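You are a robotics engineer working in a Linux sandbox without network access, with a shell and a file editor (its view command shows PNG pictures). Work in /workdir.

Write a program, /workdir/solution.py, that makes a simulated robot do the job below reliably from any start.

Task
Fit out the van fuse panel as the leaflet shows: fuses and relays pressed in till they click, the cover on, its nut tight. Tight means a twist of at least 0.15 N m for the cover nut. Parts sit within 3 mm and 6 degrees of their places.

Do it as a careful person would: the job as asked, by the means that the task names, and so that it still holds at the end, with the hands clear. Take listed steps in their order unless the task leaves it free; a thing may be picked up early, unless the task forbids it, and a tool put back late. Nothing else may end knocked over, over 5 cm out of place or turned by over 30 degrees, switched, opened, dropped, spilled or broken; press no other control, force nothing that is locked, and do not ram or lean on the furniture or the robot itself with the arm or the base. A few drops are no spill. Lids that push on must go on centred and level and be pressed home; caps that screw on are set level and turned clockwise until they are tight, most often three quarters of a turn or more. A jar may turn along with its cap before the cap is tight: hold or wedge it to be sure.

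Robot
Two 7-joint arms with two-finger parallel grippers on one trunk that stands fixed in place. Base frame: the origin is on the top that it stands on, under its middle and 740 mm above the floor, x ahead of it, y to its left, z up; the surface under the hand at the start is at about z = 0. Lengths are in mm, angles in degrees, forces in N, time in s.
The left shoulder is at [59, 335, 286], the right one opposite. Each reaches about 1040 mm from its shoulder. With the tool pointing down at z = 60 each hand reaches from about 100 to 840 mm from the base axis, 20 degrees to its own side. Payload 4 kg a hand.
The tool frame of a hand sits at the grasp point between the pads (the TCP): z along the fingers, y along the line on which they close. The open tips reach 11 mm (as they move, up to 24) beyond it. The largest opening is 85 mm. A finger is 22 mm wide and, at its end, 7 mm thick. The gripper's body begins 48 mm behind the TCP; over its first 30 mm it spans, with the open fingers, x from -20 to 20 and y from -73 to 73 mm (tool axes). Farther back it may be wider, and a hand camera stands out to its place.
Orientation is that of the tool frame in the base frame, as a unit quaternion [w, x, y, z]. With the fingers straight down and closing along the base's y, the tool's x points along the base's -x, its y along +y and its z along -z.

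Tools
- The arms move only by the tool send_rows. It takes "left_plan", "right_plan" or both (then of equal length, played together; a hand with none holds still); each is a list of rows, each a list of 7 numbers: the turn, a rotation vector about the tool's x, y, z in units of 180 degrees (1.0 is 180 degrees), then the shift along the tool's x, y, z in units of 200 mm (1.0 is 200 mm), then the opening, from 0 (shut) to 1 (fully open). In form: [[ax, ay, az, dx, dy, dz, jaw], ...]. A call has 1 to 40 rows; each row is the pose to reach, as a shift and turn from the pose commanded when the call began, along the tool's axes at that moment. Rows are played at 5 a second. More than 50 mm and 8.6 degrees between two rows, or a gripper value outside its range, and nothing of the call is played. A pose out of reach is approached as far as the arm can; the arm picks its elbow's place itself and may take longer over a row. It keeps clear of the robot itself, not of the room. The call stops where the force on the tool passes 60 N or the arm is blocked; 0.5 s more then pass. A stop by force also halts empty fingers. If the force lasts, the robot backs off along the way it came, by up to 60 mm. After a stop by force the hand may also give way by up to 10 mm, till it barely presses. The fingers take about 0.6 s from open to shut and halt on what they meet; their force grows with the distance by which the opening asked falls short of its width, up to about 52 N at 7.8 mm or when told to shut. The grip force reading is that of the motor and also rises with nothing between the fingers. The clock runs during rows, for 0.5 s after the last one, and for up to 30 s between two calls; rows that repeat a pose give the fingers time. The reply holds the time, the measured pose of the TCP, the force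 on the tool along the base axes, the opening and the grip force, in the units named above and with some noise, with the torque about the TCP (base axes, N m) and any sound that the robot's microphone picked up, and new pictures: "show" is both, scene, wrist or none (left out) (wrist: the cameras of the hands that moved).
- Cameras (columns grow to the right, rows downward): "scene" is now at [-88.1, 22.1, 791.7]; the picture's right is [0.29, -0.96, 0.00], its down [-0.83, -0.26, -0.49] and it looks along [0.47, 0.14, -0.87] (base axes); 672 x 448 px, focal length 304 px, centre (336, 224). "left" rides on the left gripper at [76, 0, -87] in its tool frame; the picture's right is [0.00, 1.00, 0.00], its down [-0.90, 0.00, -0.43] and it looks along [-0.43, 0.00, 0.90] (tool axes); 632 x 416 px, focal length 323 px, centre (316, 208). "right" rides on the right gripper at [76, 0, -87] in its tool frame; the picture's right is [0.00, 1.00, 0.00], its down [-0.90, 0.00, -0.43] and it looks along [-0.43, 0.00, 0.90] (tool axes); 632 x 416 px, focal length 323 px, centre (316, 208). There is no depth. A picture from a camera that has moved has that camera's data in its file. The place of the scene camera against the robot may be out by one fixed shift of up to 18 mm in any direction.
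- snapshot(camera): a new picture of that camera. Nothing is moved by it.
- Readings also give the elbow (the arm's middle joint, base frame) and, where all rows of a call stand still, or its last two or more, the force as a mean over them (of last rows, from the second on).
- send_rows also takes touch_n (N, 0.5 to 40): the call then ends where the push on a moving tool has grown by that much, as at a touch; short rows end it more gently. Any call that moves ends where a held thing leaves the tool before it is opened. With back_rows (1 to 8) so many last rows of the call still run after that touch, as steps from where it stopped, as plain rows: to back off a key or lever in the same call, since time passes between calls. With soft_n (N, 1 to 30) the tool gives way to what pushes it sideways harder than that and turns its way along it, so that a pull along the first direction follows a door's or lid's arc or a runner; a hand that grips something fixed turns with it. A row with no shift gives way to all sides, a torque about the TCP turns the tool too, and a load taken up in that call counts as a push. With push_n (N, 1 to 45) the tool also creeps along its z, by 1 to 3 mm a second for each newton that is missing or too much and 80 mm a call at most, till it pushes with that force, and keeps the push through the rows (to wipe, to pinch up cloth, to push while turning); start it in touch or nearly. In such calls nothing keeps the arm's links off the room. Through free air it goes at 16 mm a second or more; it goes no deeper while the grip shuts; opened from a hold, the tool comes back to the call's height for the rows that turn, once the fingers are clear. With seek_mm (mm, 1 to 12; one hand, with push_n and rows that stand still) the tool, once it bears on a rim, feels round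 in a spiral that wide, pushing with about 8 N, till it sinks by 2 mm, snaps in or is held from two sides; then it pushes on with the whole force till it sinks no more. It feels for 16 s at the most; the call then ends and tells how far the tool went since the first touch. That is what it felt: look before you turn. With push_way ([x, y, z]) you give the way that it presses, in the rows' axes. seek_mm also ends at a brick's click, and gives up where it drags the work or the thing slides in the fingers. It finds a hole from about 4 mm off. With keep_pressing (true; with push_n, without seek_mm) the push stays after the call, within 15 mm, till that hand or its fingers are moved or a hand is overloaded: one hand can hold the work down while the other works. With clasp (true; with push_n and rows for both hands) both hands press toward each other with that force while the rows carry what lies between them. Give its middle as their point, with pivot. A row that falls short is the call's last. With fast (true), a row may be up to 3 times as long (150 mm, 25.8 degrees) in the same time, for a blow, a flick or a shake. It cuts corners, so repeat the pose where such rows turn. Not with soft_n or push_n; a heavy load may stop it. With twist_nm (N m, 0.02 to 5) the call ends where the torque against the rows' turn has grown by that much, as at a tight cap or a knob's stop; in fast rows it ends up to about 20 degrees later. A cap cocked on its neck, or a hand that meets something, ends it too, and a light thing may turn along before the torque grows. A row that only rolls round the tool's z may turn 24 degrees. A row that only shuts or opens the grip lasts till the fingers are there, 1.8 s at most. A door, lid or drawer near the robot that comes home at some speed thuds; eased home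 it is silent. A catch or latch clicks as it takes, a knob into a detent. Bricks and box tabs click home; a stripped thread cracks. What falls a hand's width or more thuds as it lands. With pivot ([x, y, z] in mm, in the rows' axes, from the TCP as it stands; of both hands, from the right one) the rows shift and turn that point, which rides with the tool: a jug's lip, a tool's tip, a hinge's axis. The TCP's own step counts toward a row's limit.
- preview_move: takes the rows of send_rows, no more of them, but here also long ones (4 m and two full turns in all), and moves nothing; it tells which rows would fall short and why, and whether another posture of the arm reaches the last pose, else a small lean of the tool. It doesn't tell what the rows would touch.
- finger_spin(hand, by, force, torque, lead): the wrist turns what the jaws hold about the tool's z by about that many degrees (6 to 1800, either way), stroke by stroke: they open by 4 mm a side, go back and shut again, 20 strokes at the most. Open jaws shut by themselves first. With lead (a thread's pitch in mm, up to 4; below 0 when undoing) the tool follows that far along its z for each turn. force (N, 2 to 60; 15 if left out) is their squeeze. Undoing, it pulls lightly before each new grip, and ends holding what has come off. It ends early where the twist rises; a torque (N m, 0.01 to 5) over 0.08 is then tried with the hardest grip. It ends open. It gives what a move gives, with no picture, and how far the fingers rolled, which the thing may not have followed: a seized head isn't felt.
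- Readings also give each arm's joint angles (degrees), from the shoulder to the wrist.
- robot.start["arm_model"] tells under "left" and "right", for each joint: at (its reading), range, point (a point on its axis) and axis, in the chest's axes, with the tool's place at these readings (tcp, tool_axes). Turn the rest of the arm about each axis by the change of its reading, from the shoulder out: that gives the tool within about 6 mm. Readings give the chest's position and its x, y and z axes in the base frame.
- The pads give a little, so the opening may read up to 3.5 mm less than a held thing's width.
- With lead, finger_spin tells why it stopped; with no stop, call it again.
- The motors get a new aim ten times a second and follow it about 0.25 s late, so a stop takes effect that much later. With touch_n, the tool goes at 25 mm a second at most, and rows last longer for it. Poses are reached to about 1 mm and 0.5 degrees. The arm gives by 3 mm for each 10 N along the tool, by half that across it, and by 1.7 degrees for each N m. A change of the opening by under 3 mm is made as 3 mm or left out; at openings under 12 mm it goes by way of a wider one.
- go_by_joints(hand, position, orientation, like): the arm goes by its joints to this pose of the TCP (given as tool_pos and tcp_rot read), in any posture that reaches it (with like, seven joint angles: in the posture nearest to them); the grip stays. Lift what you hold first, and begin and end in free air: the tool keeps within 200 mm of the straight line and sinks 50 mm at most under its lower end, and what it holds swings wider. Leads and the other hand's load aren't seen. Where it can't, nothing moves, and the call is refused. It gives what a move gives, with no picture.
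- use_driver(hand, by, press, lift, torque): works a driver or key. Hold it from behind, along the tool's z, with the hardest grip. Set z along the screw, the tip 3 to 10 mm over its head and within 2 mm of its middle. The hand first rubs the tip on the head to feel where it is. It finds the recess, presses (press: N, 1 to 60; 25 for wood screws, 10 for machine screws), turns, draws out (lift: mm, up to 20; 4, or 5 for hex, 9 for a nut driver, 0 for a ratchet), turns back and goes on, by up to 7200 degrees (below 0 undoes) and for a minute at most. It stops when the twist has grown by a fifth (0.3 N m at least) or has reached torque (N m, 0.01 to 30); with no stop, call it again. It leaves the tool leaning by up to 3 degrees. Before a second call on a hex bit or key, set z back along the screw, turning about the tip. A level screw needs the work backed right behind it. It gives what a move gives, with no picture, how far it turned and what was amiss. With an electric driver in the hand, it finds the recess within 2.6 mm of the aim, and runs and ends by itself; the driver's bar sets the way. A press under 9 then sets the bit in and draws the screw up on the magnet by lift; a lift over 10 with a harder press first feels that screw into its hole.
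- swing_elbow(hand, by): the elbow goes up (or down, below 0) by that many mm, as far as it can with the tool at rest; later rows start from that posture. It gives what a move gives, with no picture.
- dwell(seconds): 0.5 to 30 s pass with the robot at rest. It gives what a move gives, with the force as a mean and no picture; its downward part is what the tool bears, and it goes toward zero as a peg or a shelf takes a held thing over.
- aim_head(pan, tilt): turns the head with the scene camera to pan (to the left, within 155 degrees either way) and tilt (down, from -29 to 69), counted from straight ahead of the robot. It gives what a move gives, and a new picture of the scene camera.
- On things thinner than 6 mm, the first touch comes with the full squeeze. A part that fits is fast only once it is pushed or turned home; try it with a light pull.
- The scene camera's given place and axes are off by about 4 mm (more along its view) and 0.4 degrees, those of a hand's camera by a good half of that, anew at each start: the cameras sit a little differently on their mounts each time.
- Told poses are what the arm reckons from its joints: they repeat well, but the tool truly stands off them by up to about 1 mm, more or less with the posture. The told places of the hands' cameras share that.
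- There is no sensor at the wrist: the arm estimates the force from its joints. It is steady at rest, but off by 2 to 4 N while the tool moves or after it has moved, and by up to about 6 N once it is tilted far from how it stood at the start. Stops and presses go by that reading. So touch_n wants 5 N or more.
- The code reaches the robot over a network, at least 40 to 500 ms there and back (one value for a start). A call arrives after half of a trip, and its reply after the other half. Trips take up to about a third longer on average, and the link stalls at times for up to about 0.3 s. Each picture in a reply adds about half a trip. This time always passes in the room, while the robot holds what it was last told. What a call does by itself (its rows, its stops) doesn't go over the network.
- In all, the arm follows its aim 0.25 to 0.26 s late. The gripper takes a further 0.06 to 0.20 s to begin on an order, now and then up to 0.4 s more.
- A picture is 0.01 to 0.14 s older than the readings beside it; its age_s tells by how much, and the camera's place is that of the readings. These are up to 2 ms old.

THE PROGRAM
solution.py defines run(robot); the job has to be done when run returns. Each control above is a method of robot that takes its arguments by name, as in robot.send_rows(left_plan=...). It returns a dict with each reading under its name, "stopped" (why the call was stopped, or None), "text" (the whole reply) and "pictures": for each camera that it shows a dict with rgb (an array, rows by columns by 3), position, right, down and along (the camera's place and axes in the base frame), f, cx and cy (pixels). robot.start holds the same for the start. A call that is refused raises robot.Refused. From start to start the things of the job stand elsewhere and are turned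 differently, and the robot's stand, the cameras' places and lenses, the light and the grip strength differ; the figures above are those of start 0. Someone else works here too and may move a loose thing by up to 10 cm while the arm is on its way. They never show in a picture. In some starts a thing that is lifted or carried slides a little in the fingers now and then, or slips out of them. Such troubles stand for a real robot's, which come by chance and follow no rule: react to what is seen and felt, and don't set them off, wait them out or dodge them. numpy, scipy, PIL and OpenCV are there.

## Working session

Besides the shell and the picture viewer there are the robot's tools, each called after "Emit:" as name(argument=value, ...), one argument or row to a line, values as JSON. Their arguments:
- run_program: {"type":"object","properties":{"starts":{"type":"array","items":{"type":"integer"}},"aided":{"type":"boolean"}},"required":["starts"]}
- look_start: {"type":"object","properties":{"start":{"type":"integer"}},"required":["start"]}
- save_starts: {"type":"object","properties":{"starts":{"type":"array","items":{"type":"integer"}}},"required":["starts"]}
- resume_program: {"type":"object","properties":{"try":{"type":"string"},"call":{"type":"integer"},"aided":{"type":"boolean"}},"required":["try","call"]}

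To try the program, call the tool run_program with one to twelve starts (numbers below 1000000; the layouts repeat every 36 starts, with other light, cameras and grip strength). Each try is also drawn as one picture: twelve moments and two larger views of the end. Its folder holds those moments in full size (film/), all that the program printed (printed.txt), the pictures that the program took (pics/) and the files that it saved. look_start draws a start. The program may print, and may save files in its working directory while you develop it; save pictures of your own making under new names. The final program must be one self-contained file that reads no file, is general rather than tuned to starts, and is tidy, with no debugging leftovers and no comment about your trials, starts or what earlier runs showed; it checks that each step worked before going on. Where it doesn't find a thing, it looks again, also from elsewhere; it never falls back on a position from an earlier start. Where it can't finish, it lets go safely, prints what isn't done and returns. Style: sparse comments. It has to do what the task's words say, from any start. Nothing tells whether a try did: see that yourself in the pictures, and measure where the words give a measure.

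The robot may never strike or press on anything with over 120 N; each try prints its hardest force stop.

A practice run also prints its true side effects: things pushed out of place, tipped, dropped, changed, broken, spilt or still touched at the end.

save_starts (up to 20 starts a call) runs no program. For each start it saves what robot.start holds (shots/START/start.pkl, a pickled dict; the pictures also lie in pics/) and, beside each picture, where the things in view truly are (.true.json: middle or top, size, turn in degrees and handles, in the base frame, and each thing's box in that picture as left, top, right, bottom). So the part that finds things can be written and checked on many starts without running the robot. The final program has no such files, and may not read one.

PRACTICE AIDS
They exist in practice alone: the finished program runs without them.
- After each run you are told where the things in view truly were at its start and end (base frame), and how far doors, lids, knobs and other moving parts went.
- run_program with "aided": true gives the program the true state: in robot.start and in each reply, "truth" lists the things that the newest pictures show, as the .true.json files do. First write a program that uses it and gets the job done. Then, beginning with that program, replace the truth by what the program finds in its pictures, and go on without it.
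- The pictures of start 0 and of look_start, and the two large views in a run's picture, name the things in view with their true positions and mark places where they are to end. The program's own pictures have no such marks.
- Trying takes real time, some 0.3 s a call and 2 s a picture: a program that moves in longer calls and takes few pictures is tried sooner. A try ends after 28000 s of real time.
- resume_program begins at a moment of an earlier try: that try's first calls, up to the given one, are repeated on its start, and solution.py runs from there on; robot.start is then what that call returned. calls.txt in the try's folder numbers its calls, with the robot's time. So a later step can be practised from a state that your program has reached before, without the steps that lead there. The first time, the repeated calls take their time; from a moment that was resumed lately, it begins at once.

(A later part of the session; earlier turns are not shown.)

```bash
cd /workdir/dev; cat src/30_models.py src/40_room.py
```

```text
class Model:
    """A kind of thing: the boxes that it fills, its look, and the ways in which it can rest (which axis is up)."""

    def __init__(self, boxes, coat, outline=None, rests=(Z,), turns=range(0, 180, 10)):
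        self.boxes, self.body, self.coat, self.outline = boxes, boxes[0], coat, outline
        self.corners = np.vstack([box.corners() for box in boxes])
        low, high = self.corners.min(0), self.corners.max(0)
        half = (high - low) / 2
        count = int(np.ceil(half[0] / half[1]))
        self.balls = np.array([(*((low + high) / 2 + x * X), norm(half / (count, 1, 1)))
                               for x in half[0] * (np.arange(1, 2 * count) / count - 1)])
        self.rests = [[turn(Z, yaw) @ frame((0, 0, 0), up, np.roll(up, -1)).R.T for yaw in turns] for up in rests]


def plug_model(thick, wide, tall, bevel, pin_rows, pin_span, pin_length, pin_paint, marks=()):
    """A fuse or relay, from its body's middle: z runs from the pins to the head, x across the pins' flat side."""
    half = np.array([thick, wide, tall]) / 2
    body = Box(-half, half)
    pins = [Box((x - 0.4, s * pin_span[0], -half[2] - pin_length), (x + 0.4, s * pin_span[1], -half[2]))
            for x in pin_rows for s in (-1, 1)]
    spots = list(body.spots("own", 5.5)) + [spot for pin in pins for spot in pin.spots(pin_paint, 4, (X, -X))]
    rounded = Box(bevel - half, half - bevel)
    edges = list(rounded.edges()) + [e for pin in pins for e in pin.edges() if norm(e[1] - e[0]) > 2 and e[0][2] < -half[2]]
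    edges += [edge for x in marks for edge in rectangle(x - 0.8, x + 0.8, -10, 10, half[2] + 0.1)]
    reach = pin_rows[-1] + 0.4, pin_span[1], -half[2]
    boxes = [body, Box((-reach[0], -reach[1], reach[2] - pin_length), reach)]
    return Model(boxes, Coat(spots, body, 1.6), Outline(edges, [rounded] + pins, 1.5), (X, Y, -Z, Z), range(0, 360, 15))


# The panel's frame: on the table under the stud, x away from the terminals, y away from the label.
BOARD_TOP, LEDGE, POCKET_FLOOR, BLOCK_TOP, STUD_TOP = 12.0, 26.0, 30.0, 34.0, 78.0
FUSE_SLOTS, RELAY_SLOTS = (-72, -48, -24, 24, 48, 72), (-112, 112)


def panel_model():
    board, skirt = Box((-190, -70, 0), (170, 60, BOARD_TOP)), Box((-141.8, -29.7, BOARD_TOP), (141.8, 29.7, LEDGE))
    block = Box((-136.4, -24.5, LEDGE), (136.4, 24.5, BLOCK_TOP))
    stud, terminals = Box((-3, -3, BLOCK_TOP), (3, 3, STUD_TOP)), Box((-178, -25, BOARD_TOP), (-142, 25, 32))
    edges = rectangle(-136.4, 136.4, -24.5, 24.5, BLOCK_TOP) + list(skirt.edges())
    edges += rectangle(-189.8, 169.8, -69.8, 59.8, BOARD_TOP - 0.6) + rectangle(-135.2, 135.2, -62.2, -33.9, BOARD_TOP)
    for x in FUSE_SLOTS:
        edges += rectangle(x - 5.1, x + 5.1, -15, 15, BLOCK_TOP)
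    for x in RELAY_SLOTS:
        edges += rectangle(x - 14.65, x + 14.65, -14.65, 14.65, BLOCK_TOP)
        for slit in (x - 8, x + 8):
            edges += rectangle(slit - 1.3, slit + 1.3, -11.2, 11.2, POCKET_FLOOR)
    rims = [Box((-136.4, s * 15, LEDGE), (136.4, s * 24.5, BLOCK_TOP)) for s in (-1, 1)]
    solids = [Box((-136.4, -24.5, LEDGE), (136.4, 24.5, POCKET_FLOOR)), skirt, stud, terminals] + rims
    faces = [("dark", -136, 136, -24, 24, BLOCK_TOP), ("light", -135, 135, -62, -34, BOARD_TOP),
             ("tan", -142, 142, 30, 60, BOARD_TOP), ("tan", 142, 170, -70, 60, BOARD_TOP),
             ("tan", -190, -142, -70, -25, BOARD_TOP), ("tan", -190, -142, 25, 60, BOARD_TOP)]
    spots = [spot for paint, x0, x1, y0, y1, z in faces for spot in Box((x0, y0, 0), (x1, y1, z)).spots(paint, 20, (Z,))]
    coat = Coat(spots, Box((-138, -26, 0), (138, 26, BLOCK_TOP)), 5)
    return Model([board, skirt, block, stud, terminals], coat, Outline(edges, solids, 3), turns=range(0, 360, 10))


def slab_model(length, width, height, paint, side_paint, edges=None):
    box = Box((-length / 2, -width / 2, 0), (length / 2, width / 2, height))
    verge = [Box((-length / 2, s * (width / 2 + 3), 0), (length / 2, s * (width / 2 + 18), 0)) for s in (-1, 1)]
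    verge += [Box((s * (length / 2 + 3), -width / 2, 0), (s * (length / 2 + 18), width / 2, 0)) for s in (-1, 1)]
    spots = [*box.spots(paint, 17, (Z,)), *box.spots(side_paint, 17, (X, Y, -X, -Y))]
    spots += [spot for strip in verge for spot in strip.spots("not " + paint, 24, (Z,))]
    return Model([box], Coat(spots, box, 5), Outline(edges or list(box.edges()), [box], 4))


def nut_model():
    """A knurled disc with a collar under it."""
    spots, edges = [], []
    for s, face, bore in ((1, 7, 3), (-1, -3, 3.7)):
        edges += [(a, b, s * Z, side) for a, b, _, side in circle(12.15, face - 0.3 * s)]
        edges += [(a, b, s * Z, s * Z) for a, b, _, _ in circle(bore, 7 * s, 10)]
        spots += [(a, s * Z, 25, "own") for a, *_ in circle(10, face, 12) + circle(5.6, 7 * s, 6)]
        spots += [(a, unit(a * (1, 1, 0)), 24, "own") for a, *_ in circle(12.2, 2 + 2.5 * s, 16)]
        spots += [(7 * s * Z, s * Z, 60, "not yellow")]
    edges += [(a, b, -Z, -Z) for a, b, _, _ in circle(7.3, -6.5, 20)]
    slices = [Box((-a, -b, -3), (a, b, 7)) for a, b in ((12.2, 3), (10.6, 7), (7, 10.6), (3, 12.2))]
    model = Model(slices + [Box((-6, -6, -7), (6, 6, 0))], Coat(spots, None, 1.4), Outline(edges, [], 1.5), (Z, X, -Z),
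                  range(0, 360, 30))
    model.body = Box((-12.2, -12.2, -7), (12.2, 12.2, 7))
    return model


def leaflet_model():
    """A sheet that leans back on a prop; x runs along its foot, and it faces -y."""
    half, foot, ridge, top = 210, 96, 38, 265
    up = np.array([0, foot + ridge, top])
    normal = unit(np.cross(X, up))

    def patches(xs, shares, area, paint):
        return [(x * X - foot * Y + share * up, normal, area, paint) for x, share in grid(xs, shares)]

    xs, shares = np.linspace(-190, 190, 10), np.linspace(0.06, 0.94, 7)
    spots = patches(xs, shares, 1800, "paper") + patches((-228, 228), shares, 3000, "not paper")
    spots += patches(xs, [1.06], 3000, "not paper") + [((x, -foot - 16, 0), Z, 3000, "not paper") for x in xs]
    steps = [Box((-half, -foot + (foot + ridge) * h, top * h), (half, foot - (foot - ridge) * h, top * (h + 0.1)))
             for h in np.arange(10) / 10]
    return Model(steps, Coat(spots, None, 10), turns=range(0, 360, 10))


PANEL, NUT, LEAFLET = panel_model(), nut_model(), leaflet_model()
FUSE = plug_model(8.9, 29.1, 21.3, 0.45, (0,), (4.45, 12.5), 12.7, "grey")
RELAY = plug_model(28, 28, 25, 0.2, (-8, 8), (3.9, 10.3), 11, "yellow", (-8, 8))
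COVER = slab_model(280, 56, 36, "clear", "clear",
                   rectangle(-140, 140, -28, 28, 36) + [(a, b, Z, Z) for a, b, _, _ in circle(3.6, 36, 16)] * 3)
FUSE_HOLDER, RELAY_HOLDER = (slab_model(length, 50, 16, "light", "grey") for length in (250, 110))
SPARE_FUSE, LABEL = Box((-5, -15, 16), (5, 15, 38)), Box((-135, -62, BOARD_TOP - 1), (135, -34, BOARD_TOP))
FUSE_HOLDER.boxes.append(SPARE_FUSE)

# The hand, in its tool frame.
DOWN = np.diag([-1.0, 1, -1])
MOUNT = Pose((75.65, 0, -86.9), np.column_stack([Y, turn(Y, -25.45) @ -X, turn(Y, -25.45) @ Z]))
FULL_OPEN = 85.2
GIVE = 0.3  # mm per N along the tool


def tip_reach(opening):
    return -32.6 + np.sqrt(57.15 ** 2 - (opening / 2 - 5.8) ** 2)


def hand_boxes(opening):
    half, tip = opening / 2, tip_reach(opening)
    boxes = []
    for s in (-1, 1):
        boxes += [Box((-11, s * half, tip - 37.5), (11, s * (half + 7.5), tip)),
                  Box((-11, s * half, tip - 37.5), (11, s * (half + 13.5), tip - 5.5)),
                  Box((-19.5, s * half, tip - 54), (19.5, s * (half + 19), tip - 37)),
                  Box((-14, s * half, tip - 56), (14, s * (half + 33), tip - 41)),
                  Box((-19.5, s * half / 3, tip - 72), (19.5, s * min(half + 45, 75), tip - 54))]
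    return boxes + [Box((-20, -64 - half / 4, -92), (20, 64 + half / 4, -48)), Box((-57, -19, -132), (-30, 19, -80)),
                    Box((-39, -39, -150), (39, 39, -86))]


WRIST_BALLS = np.array([(0, 0, -110, 44), (0, 0, -150, 43), (0, 0, -195, 42), (0, 0, -240, 42), (-42, 0, -105, 33),
                        (80, 0, -97, 23), (52, 0, -113, 14), (52, -30, -157, 22), (52, 0, -157, 22), (52, 30, -157, 22)], float)


def hand_balls(opening):
    half, tip = opening / 2, tip_reach(opening)
    balls = [(0, 0, -72, 38)]
    for s in (-1, 1):
        balls += [(0, s * (half + 5), tip - 8, 13), (0, s * (half + 7), tip - 26, 15), (0, s * (half + 16), tip - 49, 22),
                  (0, s * (44 + half / 4), -68, 26)]
    return np.vstack([WRIST_BALLS, balls])


@functools.cache
def hand_skin(opening):
    return np.vstack([box.skin(5 if box.middle[2] > -20 else 9) for box in hand_boxes(opening)])


# Joint, share of the way to the next joint, and radius of the balls that fill an arm.
ARM_BALLS = [(0, 0.2, 50), (0, 0.6, 52), (1, 0, 64), (1, 0.3, 54), (1, 0.6, 48), (2, 0, 48), (2, 0.35, 48),
             (2, 0.7, 54), (3, 0, 63), (3, 0.3, 52), (3, 0.55, 44), (3, 0.8, 42), (4, 0, 42), (4, 0.5, 46), (5, 0, 52)]
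FIXED_END, ARM_END = 3, len(ARM_BALLS)
WRIST_END = ARM_END + len(WRIST_BALLS)
BUMP = 40  # the radius reckoned for an unseen thing that an arm has met


class Failed(Exception):
    """A step didn't work out; it may be tried again."""


class Stuck(Exception):
    """The job can't go on."""


class Thing:
    """`sharp` is the pixels per mm of the picture that its pose comes from, `fit` how well it matched there.

    It is `sure` if the latest picture showed it well, and `studied` if it was measured from several sides.
    """

    def __init__(self, name, model, pose, sharp=0.0, fit=0.0):
        self.name, self.model, self.pose, self.sharp, self.fit = name, model, pose, sharp, fit
        self.sure = self.studied = self.fitted = False

    def blocks(self):
        return [(self.pose * Pose(box.middle), box.half, 0) for box in self.model.boxes]

    def screen(self, grow):
        return self.pose, self.model.boxes, grow


def rod(a, b, radius):
    a, b = np.array(a, float), np.array(b, float)
    return frame((a + b) / 2, b - a, Y), np.array([0, 0, norm(b - a) / 2]), radius


TRUNK = [rod((0, 0, 0), (0, 0, 35), 48), rod((-3, 0, 100), (-160, 0, 755), 24), rod((-150, 0, 790), (-105, 0, 795), 70),
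         (Pose((-33, 0, 88)), np.array([105, 28, 13]), 1)]


def hand_blocks(pose, opening):
    return [(pose * Pose(box.middle), box.half, 0) for box in hand_boxes(opening)] \
        + [(pose * Pose(ball[:3]), np.zeros(3), ball[3]) for ball in WRIST_BALLS]


class Room:
    """Rounded boxes that the arms must keep off, and the table; `back` is a frame on its back edge, y pointing out."""

    def __init__(self, blocks, back=None, feet=None):
        self.back, self.feet = back, feet
        self.p, self.R = np.array([b[0].p for b in blocks]), np.array([b[0].R for b in blocks])
        self.half, self.round = np.array([b[1] for b in blocks], float), np.array([b[2] for b in blocks], float)
        self.extent = np.einsum("bij,bj->bi", np.abs(self.R), self.half) + self.round[:, None]

    def gap(self, points, horizon=100):
        """Distance from each point to the nearest box, up to the horizon."""
        spots = points.reshape(-1, 3)
        gap = np.full(len(spots), float(horizon))
        x, y, z = np.ascontiguousarray(spots.T)
        for p, R, half, radius, extent in zip(self.p, self.R, self.half, self.round, self.extent + horizon):
            near = np.flatnonzero((z < p[2] + extent[2]) & (np.abs(x - p[0]) < extent[0]) & (np.abs(y - p[1]) < extent[1]))
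            if len(near):
                out = np.abs((spots[near] - p) @ R) - half
                gap[near] = np.minimum(gap[near], norm(np.maximum(out, 0)) + np.minimum(out.max(1), 0) - radius)
        return gap.reshape(points.shape[:-1])

    def clearance(self, balls):
        """For each posture's balls, their distance from the boxes, the table and the arm's own lower links."""
        moving = balls[:, FIXED_END:]
        gap = (np.minimum(self.gap(moving[..., :3]), moving[..., 2]) - moving[..., 3]).min(1)
        return np.minimum(gap, ball_gap(balls[:, ARM_END - 1:], balls[:, :6]))

    def leeway(self, balls):
        """How far each ball keeps from the strip along the back edge, into which plants or the like may hang."""
        if self.back is None:
            return np.full(balls.shape[:-1], -1.0)
        reach = norm(balls[..., None, :2] - self.feet).min(-1)
        strip = np.clip(np.minimum(1.3 * reach - 50, balls[..., 2]), 25, 175)
        return -self.back.inv(balls[..., :3])[..., 1] - balls[..., 3] - strip


def ball_gap(a, b):
    """Least distance between two sets of balls (x, y, z, radius), for each set along the leading axes."""
    square = (a[..., :3] ** 2).sum(-1)[..., None] + (b[..., :3] ** 2).sum(-1)[..., None, :] \
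        - 2 * a[..., :3] @ np.swapaxes(b[..., :3], -1, -2)
    return (np.sqrt(np.maximum(square, 0)) - a[..., None, 3] - b[..., None, :, 3]).min((-1, -2))


class Arm:
    """`aim` is the pose commanded, `trail` the waypoints so far; `grip` is the `held` thing's pose in the tool's frame.

    Each of the `bumps` holds, for each ball, a place that it had better keep away from.
    """

    def __init__(self, start, name):
        self.name, self.chain, self.lens = name, Chain(start, name), Lens()
        points = self.chain.points
        self.ball_links = [k for k, _, _ in ARM_BALLS]
        self.ball_homes = np.array([(*(points[k] + s * (points[k + 1] - points[k])), r) for k, s, r in ARM_BALLS])
        self.foot = rod(points[0] * (1, 1, 0), points[0], 53)
        self.held, self.grip, self.trail, self.bumps = None, None, [], np.zeros((0, WRIST_END, 3))
        self.read(start)
        self.aim, self.jaw = self.pose, min(self.width, FULL_OPEN)

    def read(self, reply):
        w, *v = reply[self.name + "_tcp_rot"]
        self.pose = Pose(reply[self.name + "_tool_pos"], Rotation.from_quat([*v, w]).as_matrix())
        self.q, self.width = np.array(reply[self.name + "_joint angles"], float), reply[self.name + "_width"]
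        self.force = np.array(reply[self.name + "_wrist_force"], float)
        if self.held:
            self.held.pose = self.pose * self.grip

    def balls(self, Q, opening=None, load=None):
        """The arm's balls, from the shoulder out, then the hand's and those of what it carries."""
        R, t = self.chain.links(np.atleast_2d(Q))
        hand = hand_balls(self.width if opening is None else opening)
        if load is not None:
            hand = np.vstack([hand, load])
        homes = np.vstack([self.ball_homes[:, :3], self.chain.home(hand[:, :3])])
        links = self.ball_links + [6] * len(hand)
        centres = np.einsum("nkij,kj->nki", R[:, links], homes) + t[:, links]
        radii = np.broadcast_to(np.r_[self.ball_homes[:, 3], hand[:, 3]][:, None], (*centres.shape[:2], 1))
        return np.concatenate([centres, radii], 2)

    def holds(self):
        width = span(self.held.model, self.grip)
        return max(self.jaw + 1.5, width - 5) < self.width < width + 3

    def load(self):
        return None if self.held is None else placed(self.held.model.balls, self.grip)


def span(model, grip):
    return np.ptp(grip(model.corners)[:, 1])


def placed(balls, pose):
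    return np.column_stack([pose(balls[:, :3]), balls[:, 3]])


def find_path(arm, goal, gaps, rng, tries=300):
    """Joint waypoints to the goal along which none of the gaps(Q) is below zero, or below what it is at the ends."""
    chain, start, trail = arm.chain, arm.q, arm.trail[-8:]
    ends = np.array([start, goal])
    end_gaps = gaps(ends)

    def free(a, b):
        Q = np.linspace(a, b, int(np.abs(a - b)[:4].sum() / 2 + np.abs(a - b)[4:].sum() / 6) + 2)
        eased = end_gaps - 1 + 0.5 * np.abs(Q[:, None] - ends).max(2, keepdims=True)
        return Q, (gaps(Q) >= np.minimum(0, eased.min(1))).all(1)

    def grow(tree, parents, target):
        nearest = int(norm((np.array(tree) - target) * (1, 1, 1, 1, 0.5, 0.5, 0.2)).argmin())
        Q, good = free(tree[nearest], target)
        count = len(Q) if good.all() else int(good.argmin()) - 2
        if count < 3 and not good.all():
            return None
        tree.append(Q[count - 1])
        parents.append(nearest)
        return good.all()

    def branch(tree, parents):
        index, nodes = len(tree) - 1, []
        while index is not None:
            nodes.append(tree[index])
            index = parents[index]
        return nodes

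    if free(start, goal)[1].all():
        return [start, goal]
    sides, path = [([start], [None]), ([goal], [None])], None
    for k in range(tries):
        one, other = sides[k % 2], sides[1 - k % 2]
        target = start + rng.random() * (goal - start) + rng.normal(size=7) * (12 + 70 * k / tries)
        target = np.clip(target, chain.limits[:, 0] + 5, chain.limits[:, 1] - 5)
        if trail and k > 20 and one is sides[0]:
            target = trail.pop()
        if grow(*one, target) is not None and grow(*other, one[0][-1]):
            path = branch(*sides[0])[::-1] + branch(*sides[1])[1:]
            break
    for _ in range(40 if path else 0):
        (i, s), (j, t) = [divmod(v, 1) for v in np.sort(rng.random(2)) * (len(path) - 1)]
        i, j = int(i), int(j)
        a, b = path[i] + s * (path[i + 1] - path[i]), path[j] + t * (path[j + 1] - path[j])
        if j > i and free(a, b)[1].all():
            path = path[:i + 1] + [a, b] + path[j + 1:]
    kept = [0]
    while path and kept[-1] < len(path) - 1:
        i = kept[-1]
        kept.append(next((j for j in range(len(path) - 1, i + 1, -1) if free(path[i], path[j])[1].all()), i + 1))
    return path and [path[i] for i in kept]
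```

```bash
cd /workdir/dev; cat src/50_drive.py src/60_scene.py
```

```text
class Driver:
    """The robot's calls, with a record of where the arms are, what stands round them and what was heard."""

    def __init__(self, robot):
        self.robot, self.rng = robot, np.random.default_rng(0)
        self.arms = [Arm(robot.start, name) for name in HANDS]
        self.free, self.head = self.arms, Lens()
        self.things, self.walls, self.back, self.snapped = [], [], None, False

    def other(self, arm):
        return self.arms[1 - self.arms.index(arm)]

    def room(self, without=None):
        skipped = [without] + [arm.held for arm in self.arms]
        blocks = [block for thing in self.things if thing not in skipped for block in thing.blocks()]
        feet = [arm.foot for arm in self.arms]
        blocks += [(Pose(ball[:3]), np.zeros(3), ball[3]) for arm in self.arms if arm not in self.free for ball in arm.balls(arm.q)[0]]
        return Room(TRUNK + feet + self.walls + blocks, self.back, [foot[0].p[:2] for foot in feet])

    def call(self, control, **arguments):
        try:
            reply = getattr(self.robot, control)(**arguments)
        except self.robot.Refused as refusal:
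            raise Failed(f"{control} was refused: {refusal}") from None
        if "left_tool_pos" in reply:
            for arm in self.arms:
                arm.read(reply)
        self.snapped |= bool(re.search("heard:.*(snap|click)", reply["text"]))
        return reply

    def view(self, picture, arm=None):
        view, grow = View(picture, arm.lens if arm else self.head), 2 if arm else 12
        view.arm = arm
        posts = TRUNK[:2] + TRUNK[3:] + [a.foot for a in self.arms]
        view.screens = [(pose, [Box(-half, half)], radius) for pose, half, radius in posts]
        view.screens += [(a.pose, hand_boxes(a.width), grow) for a in self.arms if a is not arm]
        view.balls = np.vstack([a.balls(a.q)[0, :ARM_END if a is arm else WRIST_END] for a in self.arms]) + (0, 0, 0, grow)
        if arm:
            view.tool = Pose(arm.pose.p, view.told.R @ MOUNT.R.T)
            view.told = view.tool * MOUNT
            view.screens.append((view.tool, hand_boxes(arm.width)[:10], 1))
        view.mask()
        return view

    def look(self, arm=None):
        camera = arm.name if arm else "scene"
        return self.view(self.call("snapshot", camera=camera)["pictures"][camera], arm)

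    def look_round(self, pan):
        return self.view(self.call("aim_head", pan=pan, tilt=60)["pictures"]["scene"])

    def move(self, arm, *poses, jaw=None, step=25, hold=1, **options):
        """Go straight through the poses; the jaw takes its new opening from the first row on."""
        if jaw is not None:
            arm.jaw = float(np.clip(jaw, 0, FULL_OPEN))
        origin, way = arm.aim, []
        poses = [origin, *(poses or [origin])]
        step = max(step, sum(a.apart(b)[0] for a, b in itertools.pairwise(poses)) / 25)
        for a, b in itertools.pairwise(poses):
            far, angle = a.apart(b)
            change = np.r_[b.p - a.p, Pose(R=b.R @ a.R.T).rotvec]
            count = int(max(1, np.ceil(far / step), np.ceil(angle / 6)))
            way += [a.nudged(change * k / count) for k in range(1, count + 1)]
        local = [origin.inv * pose for pose in way + way[-1:] * hold]
        rows = [[*(pose.rotvec / np.pi).tolist(), *(pose.p / 200).tolist(), arm.jaw / FULL_OPEN] for pose in local]
        reply = self.call("send_rows", **{arm.name + "_plan": rows}, **options)
        far, angle = arm.pose.apart(way[-1])
        if reply["stopped"]:
            arm.aim = arm.pose
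        elif "push_n" in options:
            arm.aim = arm.pose.back(GIVE * arm.force @ arm.pose.R[:, 2])
        else:
            arm.aim = arm.pose if (far > 1.8 or angle > 2) and norm(arm.force) < 6 else way[-1]
        return reply

    def push(self, arm, newtons, *poses, **options):
        """Press straight down."""
        self.move(arm, *poses, push_n=newtons, push_way=(-Z @ arm.aim.R).tolist(), **options)

    def swing(self, arm, q, target=None):
        """Go by the joints to a posture, in legs that keep near the straight line; tells whether nothing was in the way."""
        legs = [q]
        while legs:
            leg = legs[-1]
            p = arm.chain.tools(np.linspace(arm.q, leg, 15))[0]
            line = p[-1] - p[0]
            stray = norm(p - p[0] - np.clip((p - p[0]) @ line / max(line @ line, 1), 0, 1)[:, None] * line).max()
            pose = target if target is not None and len(legs) == 1 else arm.chain.tool(leg)
            x, y, z, w = Rotation.from_matrix(pose.R).as_quat().tolist()
            try:
                if stray > 120 or p[:, 2].min() < min(p[0, 2], p[-1, 2]) - 25:
                    raise Failed("the way is crooked")
                reply = self.call("go_by_joints", hand=arm.name, position=pose.p.tolist(), orientation=[w, x, y, z],
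                                  like=leg.tolist())
            except Failed:
                if np.abs(leg - arm.q).max() < 10:
                    raise
                legs.append((arm.q + leg) / 2)
                continue
            arm.aim = arm.pose if reply["stopped"] or arm.pose.apart(pose)[0] > 5 else pose
            if "left the tool" in (reply["stopped"] or ""):
                raise Failed(f"something fell from the {arm.name} hand")
            if arm.aim is not pose or "leant" in reply["text"]:
                return False
            if norm(np.diff(arm.balls([arm.q, legs.pop()]), axis=0)).max() > 50:
                raise Failed(f"the {arm.name} arm took another posture")
        return True

    def route(self, arm, q, margin=20, wary=True):
        room, load, other = self.room(), arm.load(), self.other(arm)
        other = other.balls(other.q, load=other.load())[0]

        def gaps(Q):
            balls = arm.balls(Q, load=load)
            gap = np.minimum(room.clearance(balls), ball_gap(balls[:, FIXED_END:], other)) - margin
            bump = norm(balls[:, None, :WRIST_END, :3] - arm.bumps).min((1, 2), initial=1e3) - BUMP
            return np.column_stack([gap, bump] + wary * [room.leeway(balls).min(1)])

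        return find_path(arm, q, gaps, self.rng)

    def follow(self, arm, path, target=None):
        """Go along the waypoints, step by step where something may hang in the way; after a bump, back off and note it."""
        room, stops = self.room(), [arm.q]
        for a, b in itertools.pairwise(path):
            Q = np.linspace(a, b, int(3 * np.abs(a - b).sum()) + 2)
            balls = arm.balls(Q)
            steps = np.cumsum((norm(np.diff(balls, axis=0)) * (room.leeway(balls[1:]) < 0)).max(1)) // 9
            stops += [*Q[1:-1][np.diff(steps) > 0], b]
        arm.trail += path[:-1]
        for k in range(1, len(stops)):
            if not self.swing(arm, stops[k], target if k == len(stops) - 1 else None):
                before, aimed, touching = arm.balls([stops[k - 1], stops[k], arm.q])[:, :WRIST_END]
                ahead = unit(-arm.force if norm(arm.force) > 6 else (aimed - before)[:, :3])
                suspect = (room.leeway(touching) < 0) & (norm(aimed - before) > 2)
                arm.bumps = np.r_[arm.bumps, [np.where(suspect[:, None], touching[:, :3] + BUMP * ahead, np.inf)]]
                for q in stops[:k][:-5:-1]:
                    self.swing(arm, q)
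                raise Failed(f"something is in the {arm.name} arm's way")


SMALL = {"relay": (RELAY, "grey"), "red fuse": (FUSE, "red"), "orange fuse": (FUSE, "orange"), "blue fuse": (FUSE, "blue"),
         "green fuse": (FUSE, "green"), "yellow fuse": (FUSE, "yellow"), "nut": (NUT, "yellow")}
# Model, and the paint and height at which its middle shows.
LARGE = {"panel": (PANEL, "dark", BLOCK_TOP), "leaflet": (LEAFLET, "paper", 190), "fuse holder": (FUSE_HOLDER, "light", 16),
         "relay holder": (RELAY_HOLDER, "light", 16), "cover": (COVER, "clear", 36)}
CELL = 20
CELLS = grid(np.arange(-500, 1101, CELL), np.arange(-1100, 1101, CELL), [0.0])
CELL_ROWS = len(np.unique(CELLS[:, 0]))
QUARTER_TURNS = Rotation.create_group("O").as_matrix()


def on_flat(mm, degrees):
    return freedoms((X, Y), (Z,), mm, degrees)


def any_way(mm, degrees):
    return freedoms((X, Y, Z), (X, Y, Z), mm, degrees)


def find_table(views):
    """Points on the table top."""
    votes = sum(sample(view.paint("table", 1), view.project(CELLS)) * view.sees(CELLS) for view in views)
    patches, count = ndimage.label(ndimage.binary_opening(votes.reshape(CELL_ROWS, -1) > 0.5, np.ones((3, 3))))
    large = np.flatnonzero(np.bincount(patches.ravel())[1:] > 40) + 1
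    return CELLS[np.isin(patches.ravel(), large), :2]


def find_large(views, name, cells):
    model, paint, height = LARGE[name]
    spots = cells + height * Z
    shown = sum(sample(view.paint(paint, 1), view.project(spots)) * view.sees(spots) for view in views) > 0.1
    if not shown.any():
        return None
    seeds = cells[shown][::1 + shown.sum() // 160]
    if model is LEAFLET:
        coarse = cells[~(cells % (2 * CELL)).any(1)]
        seeds = coarse[norm(coarse[:, None] - seeds).min(1) < 150]
    turns = np.array(model.rests[0])
    p, R = np.repeat(seeds, len(turns), 0), np.tile(turns, (len(seeds), 1, 1))
    views = [view for view in views if view.sees(spots[shown]).any()]
    votes = sum(view.agreement(model.coat, None, p, R)[0] for view in views)
    fits = []
    for _ in range(4):
        best = votes.argmax()
        fits.append(climb(views, model.coat, None, Pose(p[best], R[best]), on_flat(25, 6)))
        votes[(norm(p - p[best]) < 60) & (R[:, :, 0] @ R[best, :, 0] > 0.7)] = -np.inf
    pose, votes, area = climb(views, model.coat, None, max(fits, key=lambda fit: fit[1])[0], on_flat(8, 2))
    shown = np.any([view.sees(pose(model.coat.points[model.coat.own])) for view in views], 0).mean()
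    thing = Thing(name, model, pose, max(view.clarity(model, pose) for view in views), (shown > 0.5) * votes / max(area, 1))
    if model not in (PANEL, LEAFLET):
        trim(views, thing)
    return thing


def trim(views, thing):
    """Put a slab onto its edges in the close pictures, first its sides and then its ends, if they show well."""
    outline, views = thing.model.outline, [view for view in views if view.clarity(thing.model, thing.pose) > 0.3]
    if views:
        pose = snap(views, outline, thing.pose, on_flat(2, 0.7))[0]
        shifts = np.outer(np.arange(-60, 60, 0.7), pose.R[:, 0])
        scores = np.mean([view.trace(outline, pose, shifts) for view in views], 0) - 0.002 * norm(shifts)
        pose, share = snap(views, outline, pose.shifted(shifts[scores.argmax()]), on_flat(1, 0.5))
        if share > 0.6:
            thing.pose, thing.sure = pose, True


def find_resting(view, name, uv):
    """The best pose for a small part that shows at uv and rests on the table, and its merit."""
    model, colour = SMALL[name]
    starts = []
    for turns, odds in zip(model.rests, (1, 0.8, 0.8, 0.8) if view.scale(view.on_plane(uv, 0)) > 0.6 else (1,)):
        heights = model.corners @ turns[0][2]
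        z = -heights.min()
        spots = [view.on_plane(uv, z + rise) * (1, 1, 0) + z * Z for rise in (0, heights.max())]
        p, R = np.repeat(spots, len(turns), 0), np.tile(turns, (2, 1, 1))
        votes = view.agreement(model.coat, colour, p, R)[0]
        for _ in range(2 if odds == 1 else 1):
            best = votes.argmax()
            starts.append((votes[best], odds, Pose(p[best], R[best])))
            votes[np.einsum("nij,ij->n", R, R[best]) > 2.3] = -np.inf
    least, fits = 0.7 * max(start[0] for start in starts), []
    for votes, odds, pose in starts:
        if votes >= least or odds == 1:
            pose, votes, area = climb([view], model.coat, colour, pose, on_flat(3, 9), 6)
            share = 0.6
            if view.scale(pose.p) > 0.7:
                pose, share = snap([view], model.outline, pose, on_flat(1.5, 4))
            thing = Thing(name, model, pose, view.clarity(model, pose), share * (votes > 0.3 * area))
            thing.sure = thing.sharp > 0.6 and share > 0.66
            fits.append((thing, votes * odds * (0.3 + share)))
    return max(fits, key=lambda fit: fit[1])


def find_lying(views, name, point, likely=()):
    """The pose, however it is turned, in which a small part near the point explains the pictures best."""
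    model, colour = SMALL[name]

    def refine(pose):
        pose, share = snap(views, model.outline, pose, any_way(1.5, 4), slack=0.6)
        votes, area = np.sum([view.agreement(model.coat, colour, pose.p[None], pose.R[None]) for view in views], 0)[:, 0]
        return votes * (0.1 + share), pose, share * (votes > 0.3 * area)

    spots = grid(*[np.arange(-40, 41, 4)] * 2, np.arange(4, 70, 4)) + point * (1, 1, 0)
    shown = np.mean([sample(view.paint(colour, 4 * view.scale(point)), view.project(spots)) for view in views], 0)
    seeds = spots[np.argsort(0.006 * norm(spots - point) - shown)[:60]]
    p, R = np.tile(seeds, (50, 1)), Rotation.random(3000, random_state=0).as_matrix()
    fits = [refine(pose) for pose in likely]
    for _ in range(2):
        votes = sum(view.agreement(model.coat, colour, p, R)[0] for view in views)
        for _ in range(7):
            best = votes.argmax()
            fits.append(refine(climb(views, model.coat, colour, Pose(p[best], R[best]), any_way(3, 9))[0]))
            votes[np.einsum("nij,ij->n", R, R[best]) > 2.5] = -np.inf
        _, pose, share = max(fits, key=lambda fit: fit[0])
        p, R = np.tile(pose.p, (24, 1)), pose.R @ QUARTER_TURNS
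    pose = lay_down(views, model, pose)
    return Thing(name, model, pose, max(view.clarity(model, pose) for view in views), share)


def lay_down(views, model, pose):
    """The pose at rest on the table, if the given one comes near to that."""
    ups = [sign * turns[0][2] for turns in model.rests for sign in (1, -1)] + [unit(pose.R[2] * (1, 1, 0))] * (model is NUT)
    up = max(ups, key=lambda up: up @ pose.R[2])
    height = 12.2 if model is NUT and abs(up[2]) < 0.5 else -(model.corners @ up).min()
    resting = Pose((*pose.p[:2], height), Rotation.align_vectors([Z], [pose.R @ up])[0].as_matrix() @ pose.R)
    if np.less(resting.apart(pose), (4.5, 20 if model is NUT else 8)).all():
        return snap(views, model.outline, resting, on_flat(1.5, 4), slack=0.6)[0]
    return pose


def find_held(view, model, grip):
    """The grip by which a thing lies in the hand: the one reckoned, unless the picture shows that it slid or swung."""
    reckoned, closing, fits = view.tool * grip, view.tool.R[:, 1], []
    shifts = np.outer(np.linspace(-10, 10, 51), unit(np.cross(closing, reckoned.p - view.pose.p)))
    view.open[:] = 1
    for angle in (0, *range(4, 41, 2), *range(-4, -41, -2)):
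        pose = reckoned.nudged(np.r_[0, 0, 0, np.radians(angle) * closing])
        scores = view.trace(model.outline, pose, shifts) - 0.012 * norm(shifts) - 0.003 * abs(angle) - 0.06 * bool(angle)
        fits.append((scores.max(), pose.shifted(shifts[scores.argmax()])))
    score, pose = max(fits, key=lambda fit: fit[0])
    return view.tool.inv * pose if score > 0.45 and max(pose.apart(reckoned)) > 2.2 else grip


def blobs(view, paint, height):
    """Where patches of a paint, of about a small part's size, show: in the picture and at that height."""
    _, _, stats, middles = cv2.connectedComponentsWithStats(np.uint8(view.paint(paint) > 0))
    points = view.on_plane(middles, height)
    areas = stats[:, 4] / view.scale(points) ** 2
    good = (areas > (200 if paint == "light" else 110)) & (areas < 2600) & (stats[:, 4] > 9)
    return list(zip(middles[good], points[good]))


class Scene(Driver):
    """Finds the things and keeps track of them.

    `seen` is how sharply each cell of the table has been seen. `guesses` are names and places where a part may lie
    oddly, `refuted` those where a close look showed none.
    """

    def __init__(self, robot):
        super().__init__(robot)
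        self.table, self.cells, self.seen, self.guesses, self.refuted = None, None, None, [], []

    def named(self, name):
        """The things of that name that are not yet fitted, the surest first."""
        return sorted((t for t in self.things if t.name == name and not t.fitted), key=lambda t: -t.sharp * t.fit)

    @property
    def panel(self):
        return self.named("panel")[0]

    def loose(self, thing):
        return not thing.fitted and all(arm.held is not thing for arm in self.arms)

    def screens(self, names, grow):
        """What hides the table: the things of these names, and all that are held or fitted."""
        return [thing.screen(grow) for thing in self.things if thing.name in names or not self.loose(thing)]

    def plausible(self, name, point):
        return self.inset(point) > 0 and all(n != name or norm((p - point)[:2]) > 25 for n, p in self.refuted)

    def inset(self, points):
        """How far inside the table's edge the points are."""
        inward = unit((np.roll(self.table, -1, 0) - self.table)[:, ::-1] * (-1, 1))
        return ((np.asarray(points)[..., None, :2] - self.table) * inward).sum(-1).min(-1)

    def lay_out(self, views, known=()):
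        """Find the table, which also takes in the arms' feet and the known points."""
        for view in views:
            view.mask()
        feet = [arm.foot[0].p[:2] + 70 * BALL[:, :2] for arm in self.arms]
        self.table = cv2.convexHull(np.vstack([*feet, *known, find_table(views)]).astype(np.float32))[:, 0]
        self.cells = CELLS[self.inset(CELLS) > 0]
        self.seen = np.zeros(len(self.cells))

    def fence(self):
        """Mark the table's edge behind the panel and wall the table in, to keep the arms out of what is beyond."""
        panel = self.panel.pose
        corners = panel.inv(np.pad(self.table, ((0, 0), (0, 1))))
        self.back = panel * Pose(corners[:, 1].max() * Y)
        self.walls = [(panel * Pose(((corners @ way).max() + 100 + spare) * way), (1200, 1200, high) - 1100 * np.abs(way), 0)
                      for way, spare, high in ((X, 170, 420), (-X, 170, 420), (-Y, 170, 420), (Y, 130, 900))]
        # A hand that stands out there might be caught in something: it stays at rest.
        self.free = [arm for arm in self.arms if self.back.inv(arm.pose.p)[1] < 50] or self.arms

    def chart(self, views, names, least=0.38):
        """Find these large things afresh."""
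        for name in names:
            for view in views:
                view.mask(self.screens(list(LARGE)[:list(LARGE).index(name)], 6))
            found = find_large(views, name, self.cells)
            if not found or found.fit < least:
                continue
            if name == "cover" and not found.sure:
                known = [norm(cover.pose.p - found.pose.p) for cover in self.named(name)]
                if found.fit < 0.65 or min(known, default=0) > 150:
                    self.guesses.append((name, found.pose.p))
                    continue
            self.things = [thing for thing in self.things if thing.name != name] + [found]

    def calibrate(self, views):
        """Fit the panel and the cameras' mounts together to the panel's edges; tells whether that worked."""
        near, far = [view for view in views if view.arm], [view for view in views if not view.arm]
        if not near:
            return False
        for view in views:
            view.mask()
        panel = climb(near, PANEL.coat, None, self.panel.pose, on_flat(10, 2))[0]
        panel = snap(near, PANEL.outline, panel, on_flat(4, 1), (8, 6, 4, 3))[0]
        self.head.shift += panel.p - climb(far, PANEL.coat, None, panel, freedoms((X, Y), (), 10, 0))[0].p
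        lenses = [self.head] + [arm.lens for arm in self.arms]

        def place(x):
            steps = dict(zip(lenses, x[6:].reshape(3, 6)))
            return [(view.pose * Pose().nudged(steps[view.lens])).inv * panel.nudged(x[:6]) for view in views]

        spread = [3, 3, 0.03, 0.001, 0.001, 0.02, 6, 6, 10, 0.007, 0.007, 0.007] + [3, 3, 5, 0.006, 0.006, 0.006] * 2
        x, share = align([(PANEL.outline, view) for view in views], place, spread, (10, 8, 6, 4, 3, 2, 2))
        if share < 0.3:
            return False
        self.panel.pose = panel.nudged(x[:6])
        for lens, step in zip(lenses, x[6:].reshape(3, 6)):
            lens.fix = lens.fix * Pose().nudged(step)
        return True

    def notice(self, view):
        """Bring what is known up to date with a picture."""
        for thing in self.things:
            thing.sure = False
        self.notice_large(view)
        loose = [thing for thing in self.things if thing.name in SMALL and self.loose(thing)]
        self.things = [thing for thing in self.things if thing not in loose]
        view.mask(self.screens(LARGE, 3))
        shown = view.sees(self.cells + 5 * Z)
        known = [thing for thing in loose if not self.gone(view, thing)]
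        found = self.spot(view, self.screens(LARGE, 3) + [thing.screen(3) for thing in known if thing.studied])
        room = self.room()
        for thing in found:
            thing.sure &= room.gap(thing.pose(thing.model.corners)).min() > 8  # else it may lean on something
        kept = []
        for thing in sorted(found + known, key=lambda thing: -min(thing.sharp, 0.7) - thing.studied):
            if all(norm(thing.pose.p - k.pose.p) > 14 + 16 * (thing.name == k.name and (k in found) != (thing in found))
                   for k in kept):
                kept.append(thing)
        self.guess(view, kept)
        shown |= view.sees(self.cells + 20 * Z) & (room.gap(self.cells + 6 * Z) < 0)
        self.seen = np.maximum(self.seen, view.scale(self.cells) * shown)
        self.things += kept

    def notice_large(self, view):
        self.chart([view], [name for name in list(LARGE)[1:4] if not self.named(name)], 0.55)
        view.mask(self.screens(("panel", "leaflet"), 3))
        for holder in self.named("fuse holder") + self.named("relay holder"):
            trim([view], holder)
        if all(self.loose(thing) for thing in self.things if thing.name == "cover"):
            view.mask(self.screens(list(LARGE)[:4], 3))
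            for cover in self.named("cover"):
                top = cover.pose(COVER.coat.points[COVER.coat.own & (COVER.coat.normals[:, 2] > 0)])
                if view.scale(cover.pose.p) > 0.6 and (sample(view.paint("bare"), view.project(top)) > 0).mean() > 0.6:
                    self.things.remove(cover)
            self.chart([view], ["cover"], 0.55)

    @staticmethod
    def gone(view, thing):
        votes, area = view.agreement(thing.model.coat, SMALL[thing.name][1], thing.pose.p[None], thing.pose.R[None])
        return view.clarity(thing.model, thing.pose) >= min(0.9 * thing.sharp, 0.7) and votes < 0.1 * area

    def spot(self, view, screens):
        """The small parts that a picture shows on the table."""
        found = []
        view.mask(screens)
        for paint in ("light", "red", "orange", "blue", "green", "yellow"):
            names = [name for name, (_, colour) in SMALL.items() if colour == paint.replace("light", "grey")]
            for _ in range(2):
                things = [max((find_resting(view, name, uv) for name in names), key=lambda fit: fit[1])[0]
                          for uv, point in blobs(view, paint, 10) if self.inset(point) > 0]
                things = [t for t in things if t.fit and t.sharp > 0.08 and (t.sure or self.plausible(t.name, t.pose.p))]
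                if not things:
                    break
                found += things
                view.mask(screens + [thing.screen(1.5) for thing in found])
        return found

    def guess(self, view, known):
        """Note the patches of colour that nothing known accounts for."""
        screens = self.screens(("leaflet",), 4) + [thing.screen(4) for thing in known]
        screens += [(holder.pose, [SPARE_FUSE], 8) for holder in self.named("fuse holder")]
        view.mask(screens + [(self.panel.pose, [LABEL], 4)] + self.screens(list(LARGE)[2:], 4))
        self.guesses += [("relay", point) for _, point in blobs(view, "light", 25)]
        view.mask(screens)
        self.guesses += [(name, point) for name, (model, colour) in SMALL.items()
                         for _, point in blobs(view, "yellow" if model is RELAY else colour, 20)]

    def measure(self, views, name, point):
        """Fit a thing of that name near the point to several pictures; gives it in a list, if it is there."""
        if name == "cover":
            self.chart(views, [name])
            return [cover for cover in self.named(name) if norm(cover.pose.p - point) < 150]
        for view in views:
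            view.mask(self.screens((), 1))
        slots = {FUSE: FUSE_SLOTS, RELAY: RELAY_SLOTS}.get(SMALL[name][0], ())
        standing = [self.panel.pose * Pose(p) for p in grid(slots, [0], range(42, 55, 3))]
        thing = find_lying(views, name, point, [pose for pose in standing if norm((pose.p - point)[:2]) < 50])
        if thing.fit < 0.58:
            return []
        self.things = [thing] + [t for t in self.things if t.name not in SMALL or not self.loose(t)
                                 or norm(t.pose.p - thing.pose.p) > (25 if t.name == name else 10)]
        return [thing]

    def panel_in(self, view):
        """The panel's pose as this picture shows it."""
        view.mask([thing.screen(2) for thing in self.things if thing.name != "panel"])
        pose, share = snap([view], PANEL.outline, self.panel.pose, on_flat(1, 0.2))
        return pose if share > 0.3 else self.panel.pose
```

```bash
cd /workdir/dev; cat src/70_reach.py
```

```text
Stroke = collections.namedtuple("Stroke", "cost arm start end q_start q_end index")


def cheapest(strokes):
    """Of strokes in the order of their costs, the first for each index."""
    return sorted({stroke.index: stroke for stroke in reversed(strokes)}.values(), key=lambda stroke: stroke.cost)


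def hand_gap(room, pose, opening, back):
    """Clearance of the fingers and the palm while they go from the pose by the vector `back`."""
    points = pose(hand_skin(round(opening)))
    return min(room.gap(points + np.linspace(0, 1, 5)[:, None, None] * back, 10).min(), points[:, 2].min() + 1.5)


class Mover(Scene):
    """Chooses postures, keeps the arms out of each other's way and takes the cameras where they are needed."""

    def __init__(self, robot):
        super().__init__(robot)
        self.attempt, self.misses = (None, np.zeros(7)), []

    def strokes(self, arm, pairs, opening, load=None, without=None):
        """The ways in which the arm can make these straight moves, the cheapest first."""
        Q, index = arm.chain.postures([start for start, _ in pairs]) if pairs and arm in self.free else ((), ())
        if not len(Q):
            return []
        room, shoulder = self.room(without), self.other(arm).ball_homes[:FIXED_END]
        balls = arm.balls(Q, opening, load)
        gap, leeway = np.minimum(room.clearance(balls), ball_gap(balls, shoulder)), room.leeway(balls).min(1)
        Q, index, gap, leeway = (a[gap > 4] for a in (Q, index, gap, leeway))
        if not len(Q):
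            return []
        p, R = np.array([end.p for _, end in pairs])[index], np.array([end.R for _, end in pairs])[index]
        ends, good = arm.chain.settle(Q, p, R, 4)
        balls = arm.balls(ends)[:, :WRIST_END]
        gap = np.minimum.reduce([gap + 10, room.clearance(balls), ball_gap(balls, shoulder)])
        leeway = np.minimum(leeway, room.leeway(balls).min(1))
        slack = np.minimum(arm.chain.slack(Q), arm.chain.slack(ends))
        good &= (gap > 5) & (np.abs(ends - Q).max(1) < 40)
        swing = np.abs(Q - arm.q) * (1, 1, 1, 1, 0.7, 0.7, 0.5)
        cost = 0.15 * swing.max(1) + 0.05 * swing.sum(1) + 3 * np.maximum(0, 15 - slack) + 1.5 * np.maximum(0, 30 - gap)
        cost += 30 * (Q[:, 1] < 0)  # with the shoulder turned over, the way to other postures is long
        cost += 3 * np.maximum(0, 14 - np.minimum(np.abs(Q[:, 5]), np.abs(ends[:, 5])))  # a straight wrist is singular
        cost += (leeway < 0) * (30 - leeway)
        for missed, q in self.misses:
            cost += 50 * (missed is arm) * np.exp(-(norm(Q - q) / 40) ** 2)
        return [Stroke(cost[k], arm, *pairs[index[k]], Q[k], ends[k], index[k]) for k in np.argsort(cost) if good[k]]

    def goto(self, stroke, sight=()):
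        """Take the arm to the stroke's start, the other arm first out of the way if need be."""
        arm, other = stroke.arm, self.other(stroke.arm)
        needed = np.vstack([*arm.balls([stroke.q_start, stroke.q_end], load=arm.load()), *sight])
        crowded = ball_gap(needed, other.balls(other.q, load=other.load())[0, FIXED_END:]) < 25
        self.attempt = arm, stroke.q_start
        path = not crowded and self.route(arm, stroke.q_start)
        if not path:
            self.park(other, np.vstack([needed, *arm.balls(np.linspace(arm.q, stroke.q_start, 6))]))
        self.travel(stroke, path)

    def travel(self, stroke, path=None):
        self.attempt = stroke.arm, stroke.q_start
        for margin, wary in ((20, True), (9, True), (9, False)):
            path = path or self.route(stroke.arm, stroke.q_start, margin, wary)
        if not path:
            raise Failed(f"no way for the {stroke.arm.name} arm")
        self.follow(stroke.arm, path, stroke.start)

    def park(self, arm, avoid):
        """Take an arm to a high place, if possible on its own side, well away from these balls."""
        if arm not in self.free:
            return
        places = grid((-150, 100, 300, 450, 600), (0, 150, 300, 450, 650), (260, 400), range(0, 360, 90))
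        side = np.sign(arm.chain.points[0, 1])
        Q, index = arm.chain.postures([Pose((x, side * y, z), turn(Z, yaw) @ DOWN) for x, y, z, yaw in places], (-40, 0, 40))
        room, balls = self.room(), arm.balls(Q, load=arm.load())
        gap, leeway, apart = room.clearance(balls), room.leeway(balls).min(1), ball_gap(balls[:, FIXED_END:], avoid)
        cost = 0.1 * np.abs(Q - arm.q).sum(1) + 30 * (Q[:, 1] < 0) + 3 * np.maximum(0, 14 - np.abs(Q[:, 5]))
        cost += np.maximum(0, (50, 10, 90, 300) - np.c_[gap, leeway, apart, places[index, 1]]) @ (5, 3, 3, 0.15)
        for wary, k in itertools.product((True, False), np.argsort(cost)[:12:3]):
            path = gap[k] > 20 and self.route(arm, Q[k], wary=wary)
            if path:
                return self.follow(arm, path)
        raise Failed(f"the {arm.name} arm can't get out of the way")

    def look_at(self, point, distance, wanted, unlike=(), arms=None):
        """A hand's picture of the point, with as many as may be of the wanted points in it, unlike some earlier ones."""
        room, poses, costs, sights = self.room(), [], [], []
        leans = [np.eye(3)] + [turn(Y, a) for a in (-40, -18, 18, 36)] + [turn(X, a) for a in (-30, 30)]
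        for yaw, lean in itertools.product(range(0, 360, 30), leans):
            R = turn(Z, yaw) @ DOWN @ lean @ MOUNT.R
            way = R @ unit((0, -0.18, 1))
            camera = Pose(point - distance * way, R)
            sight = point - np.arange(40, distance - 30, 15)[:, None] * way
            alike = max([way @ unit(point - view.pose.p) for view in unlike], default=0)
            if alike < 0.92 and all(R[:, 0] @ view.pose.R[:, 0] < 0.3 for view in unlike) and room.gap(sight).min() > 8:
                local = camera.inv(wanted)
                slopes = local[:, :2] / np.maximum(local[:, 2:], 1)
                shown = (np.abs(slopes[:, 0]) < 0.9) & (np.abs(slopes[:, 1] + 0.2) < 0.4) & (norm(local) < 1.5 * distance)
                poses.append(camera * MOUNT.inv)
                costs.append(60 * (1 + way[2]) - 60 * shown.mean())
                sights.append(np.column_stack([sight, np.full(len(sight), 10)]))
        options = [stroke for arm in arms or self.arms for stroke in self.strokes(arm, list(zip(poses, poses)), arm.width)]
        for stroke in sorted(options, key=lambda s: s.cost + costs[s.index]):
            if ball_gap(stroke.arm.balls(stroke.q_start)[0, :ARM_END], sights[stroke.index]) > 0:
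                self.goto(stroke, [sights[stroke.index]])
                return self.look(stroke.arm)
        raise Failed("no hand can look there")

    def look_over(self, point, distances, wanted, earlier=(), arms=None):
        """Pictures of the point from several sides, as far as they can be had."""
        views = list(earlier)
        for distance in distances:
            try:
                views.append(self.look_at(point, distance, wanted, views, arms))
            except Failed:
                self.misses.append(self.attempt)
        return views

    def survey(self):
        """Find the table and the large things, calibrate the cameras on the panel, and note the parts in view."""
        pictures = self.robot.start["pictures"]
        views = [self.view(pictures["scene"])] + [self.view(pictures[arm.name], arm) for arm in self.arms]
        for attempt in range(4):
            if attempt > 1:
                self.stand_aside()
            views += [self.look_round(pan) for pan in (-50, 50, 0) if attempt]
            self.lay_out(views)
            self.chart(views, LARGE)
            if not self.named("panel") or not (self.named("leaflet") or attempt):
                continue
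            self.fence()
            for arm in self.free:
                views += self.look_over(self.panel.pose(BLOCK_TOP * Z), (270, 220, 220), self.panel.pose(PANEL.corners), (), [arm])
            views.append(self.look())
            if self.calibrate(views):
                self.lay_out(views)
                self.fence()
                self.chart(views, list(LARGE)[1:])
                for view in views:
                    self.notice(view)
                return
        raise Stuck("the panel isn't found")

    def stand_aside(self):
        for arm in self.arms:
            with contextlib.suppress(Failed):
                self.park(arm, np.array([(250, 0, 200, 250)]))

    def scan(self):
        """Take the arms aside and look over the whole table with the head."""
        self.stand_aside()
        views = [self.look_round(pan) for pan in (-60, 60, 0)]
        self.lay_out(views, [self.table])
        for view in views:
            self.notice(view)

    def study(self, name, point):
        """Measure what lies at the point, from several sides if need be, or learn that it isn't a thing of that name."""
        def here(other, place):
            return other == name and norm((place - point)[:2]) < 35

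        self.things = [thing for thing in self.things if thing.fitted or not here(thing.name, thing.pose.p)]
        self.guesses = [guess for guess in self.guesses if not here(*guess)]
        column = point * (1, 1, 0) + np.arange(6, 71, 2)[:, None] * Z
        gaps, distance = self.room().gap(column), 300 if name == "cover" else 190
        top = column[np.flatnonzero(np.r_[True, gaps[:-1] < 0])[-1]]
        views = self.look_over(top, [distance], [top])
        for view in views:
            self.notice(view)
        found = [thing for thing in self.named(name) if here(name, thing.pose.p)]
        doubtful = found or gaps[0] < 15 or any(here(*guess) for guess in self.guesses)
        if views and doubtful and not any(thing.sure for thing in found):
            views = self.look_over(top, [distance] * 2, [top], views)
            self.things = [thing for thing in self.things if thing not in found]
            found = self.measure(views, name, top)
        for thing in found:
            thing.studied = True
        self.refuted.append((name, point))

    def find(self, name, near, number=1):
        """Make sure that a thing of that name is known, or better that number of them; the search begins near the point."""
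        scans = []
        for count in range(70):
            guesses = [point for guessed, point in self.guesses if guessed == name and self.plausible(name, point)]
            if len(self.named(name)) >= number:
                return
            if guesses and (scans or count < 3):
                self.study(name, min(guesses, key=lambda point: norm(point - near)))
                continue
            if not scans or count > scans[-1] + 25 or self.seen.min() > 0.65:
                self.refuted = [] if scans else self.refuted
                scans.append(count)
                self.scan()
                continue
            want = np.maximum(0.65 - self.seen, 0) + 6 * np.maximum(0.25 - self.seen, 0)
            want *= (self.room().gap(self.cells + 70 * Z) > 0) / (1 + (norm(self.cells - near) / 350) ** 2)
            best = (want ** 0.5 * (np.exp(-(cdist(self.cells, self.cells) / 90) ** 2) @ want)).argmax()
            around = norm(self.cells - self.cells[best])
            for view in self.look_over(self.cells[best], [320], self.cells[(around < 300) & (want >= 0.2 * want[best])]):
                self.notice(view)
            self.seen[around < 45] = 1
        if not self.named(name):
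            raise Stuck(f"the {name} isn't found")

    def gauge(self, arm):
        """Check that the hand still holds its thing, and how; gives the picture."""
        view = self.look(arm)
        self.keep(arm)
        if arm.held.model is not COVER:
            arm.grip = find_held(view, arm.held.model, arm.grip)
            arm.held.pose = arm.pose * arm.grip
        return view

    @staticmethod
    def keep(arm):
        if not arm.holds():
            raise Failed(f"the {arm.held.name} has slipped")
```

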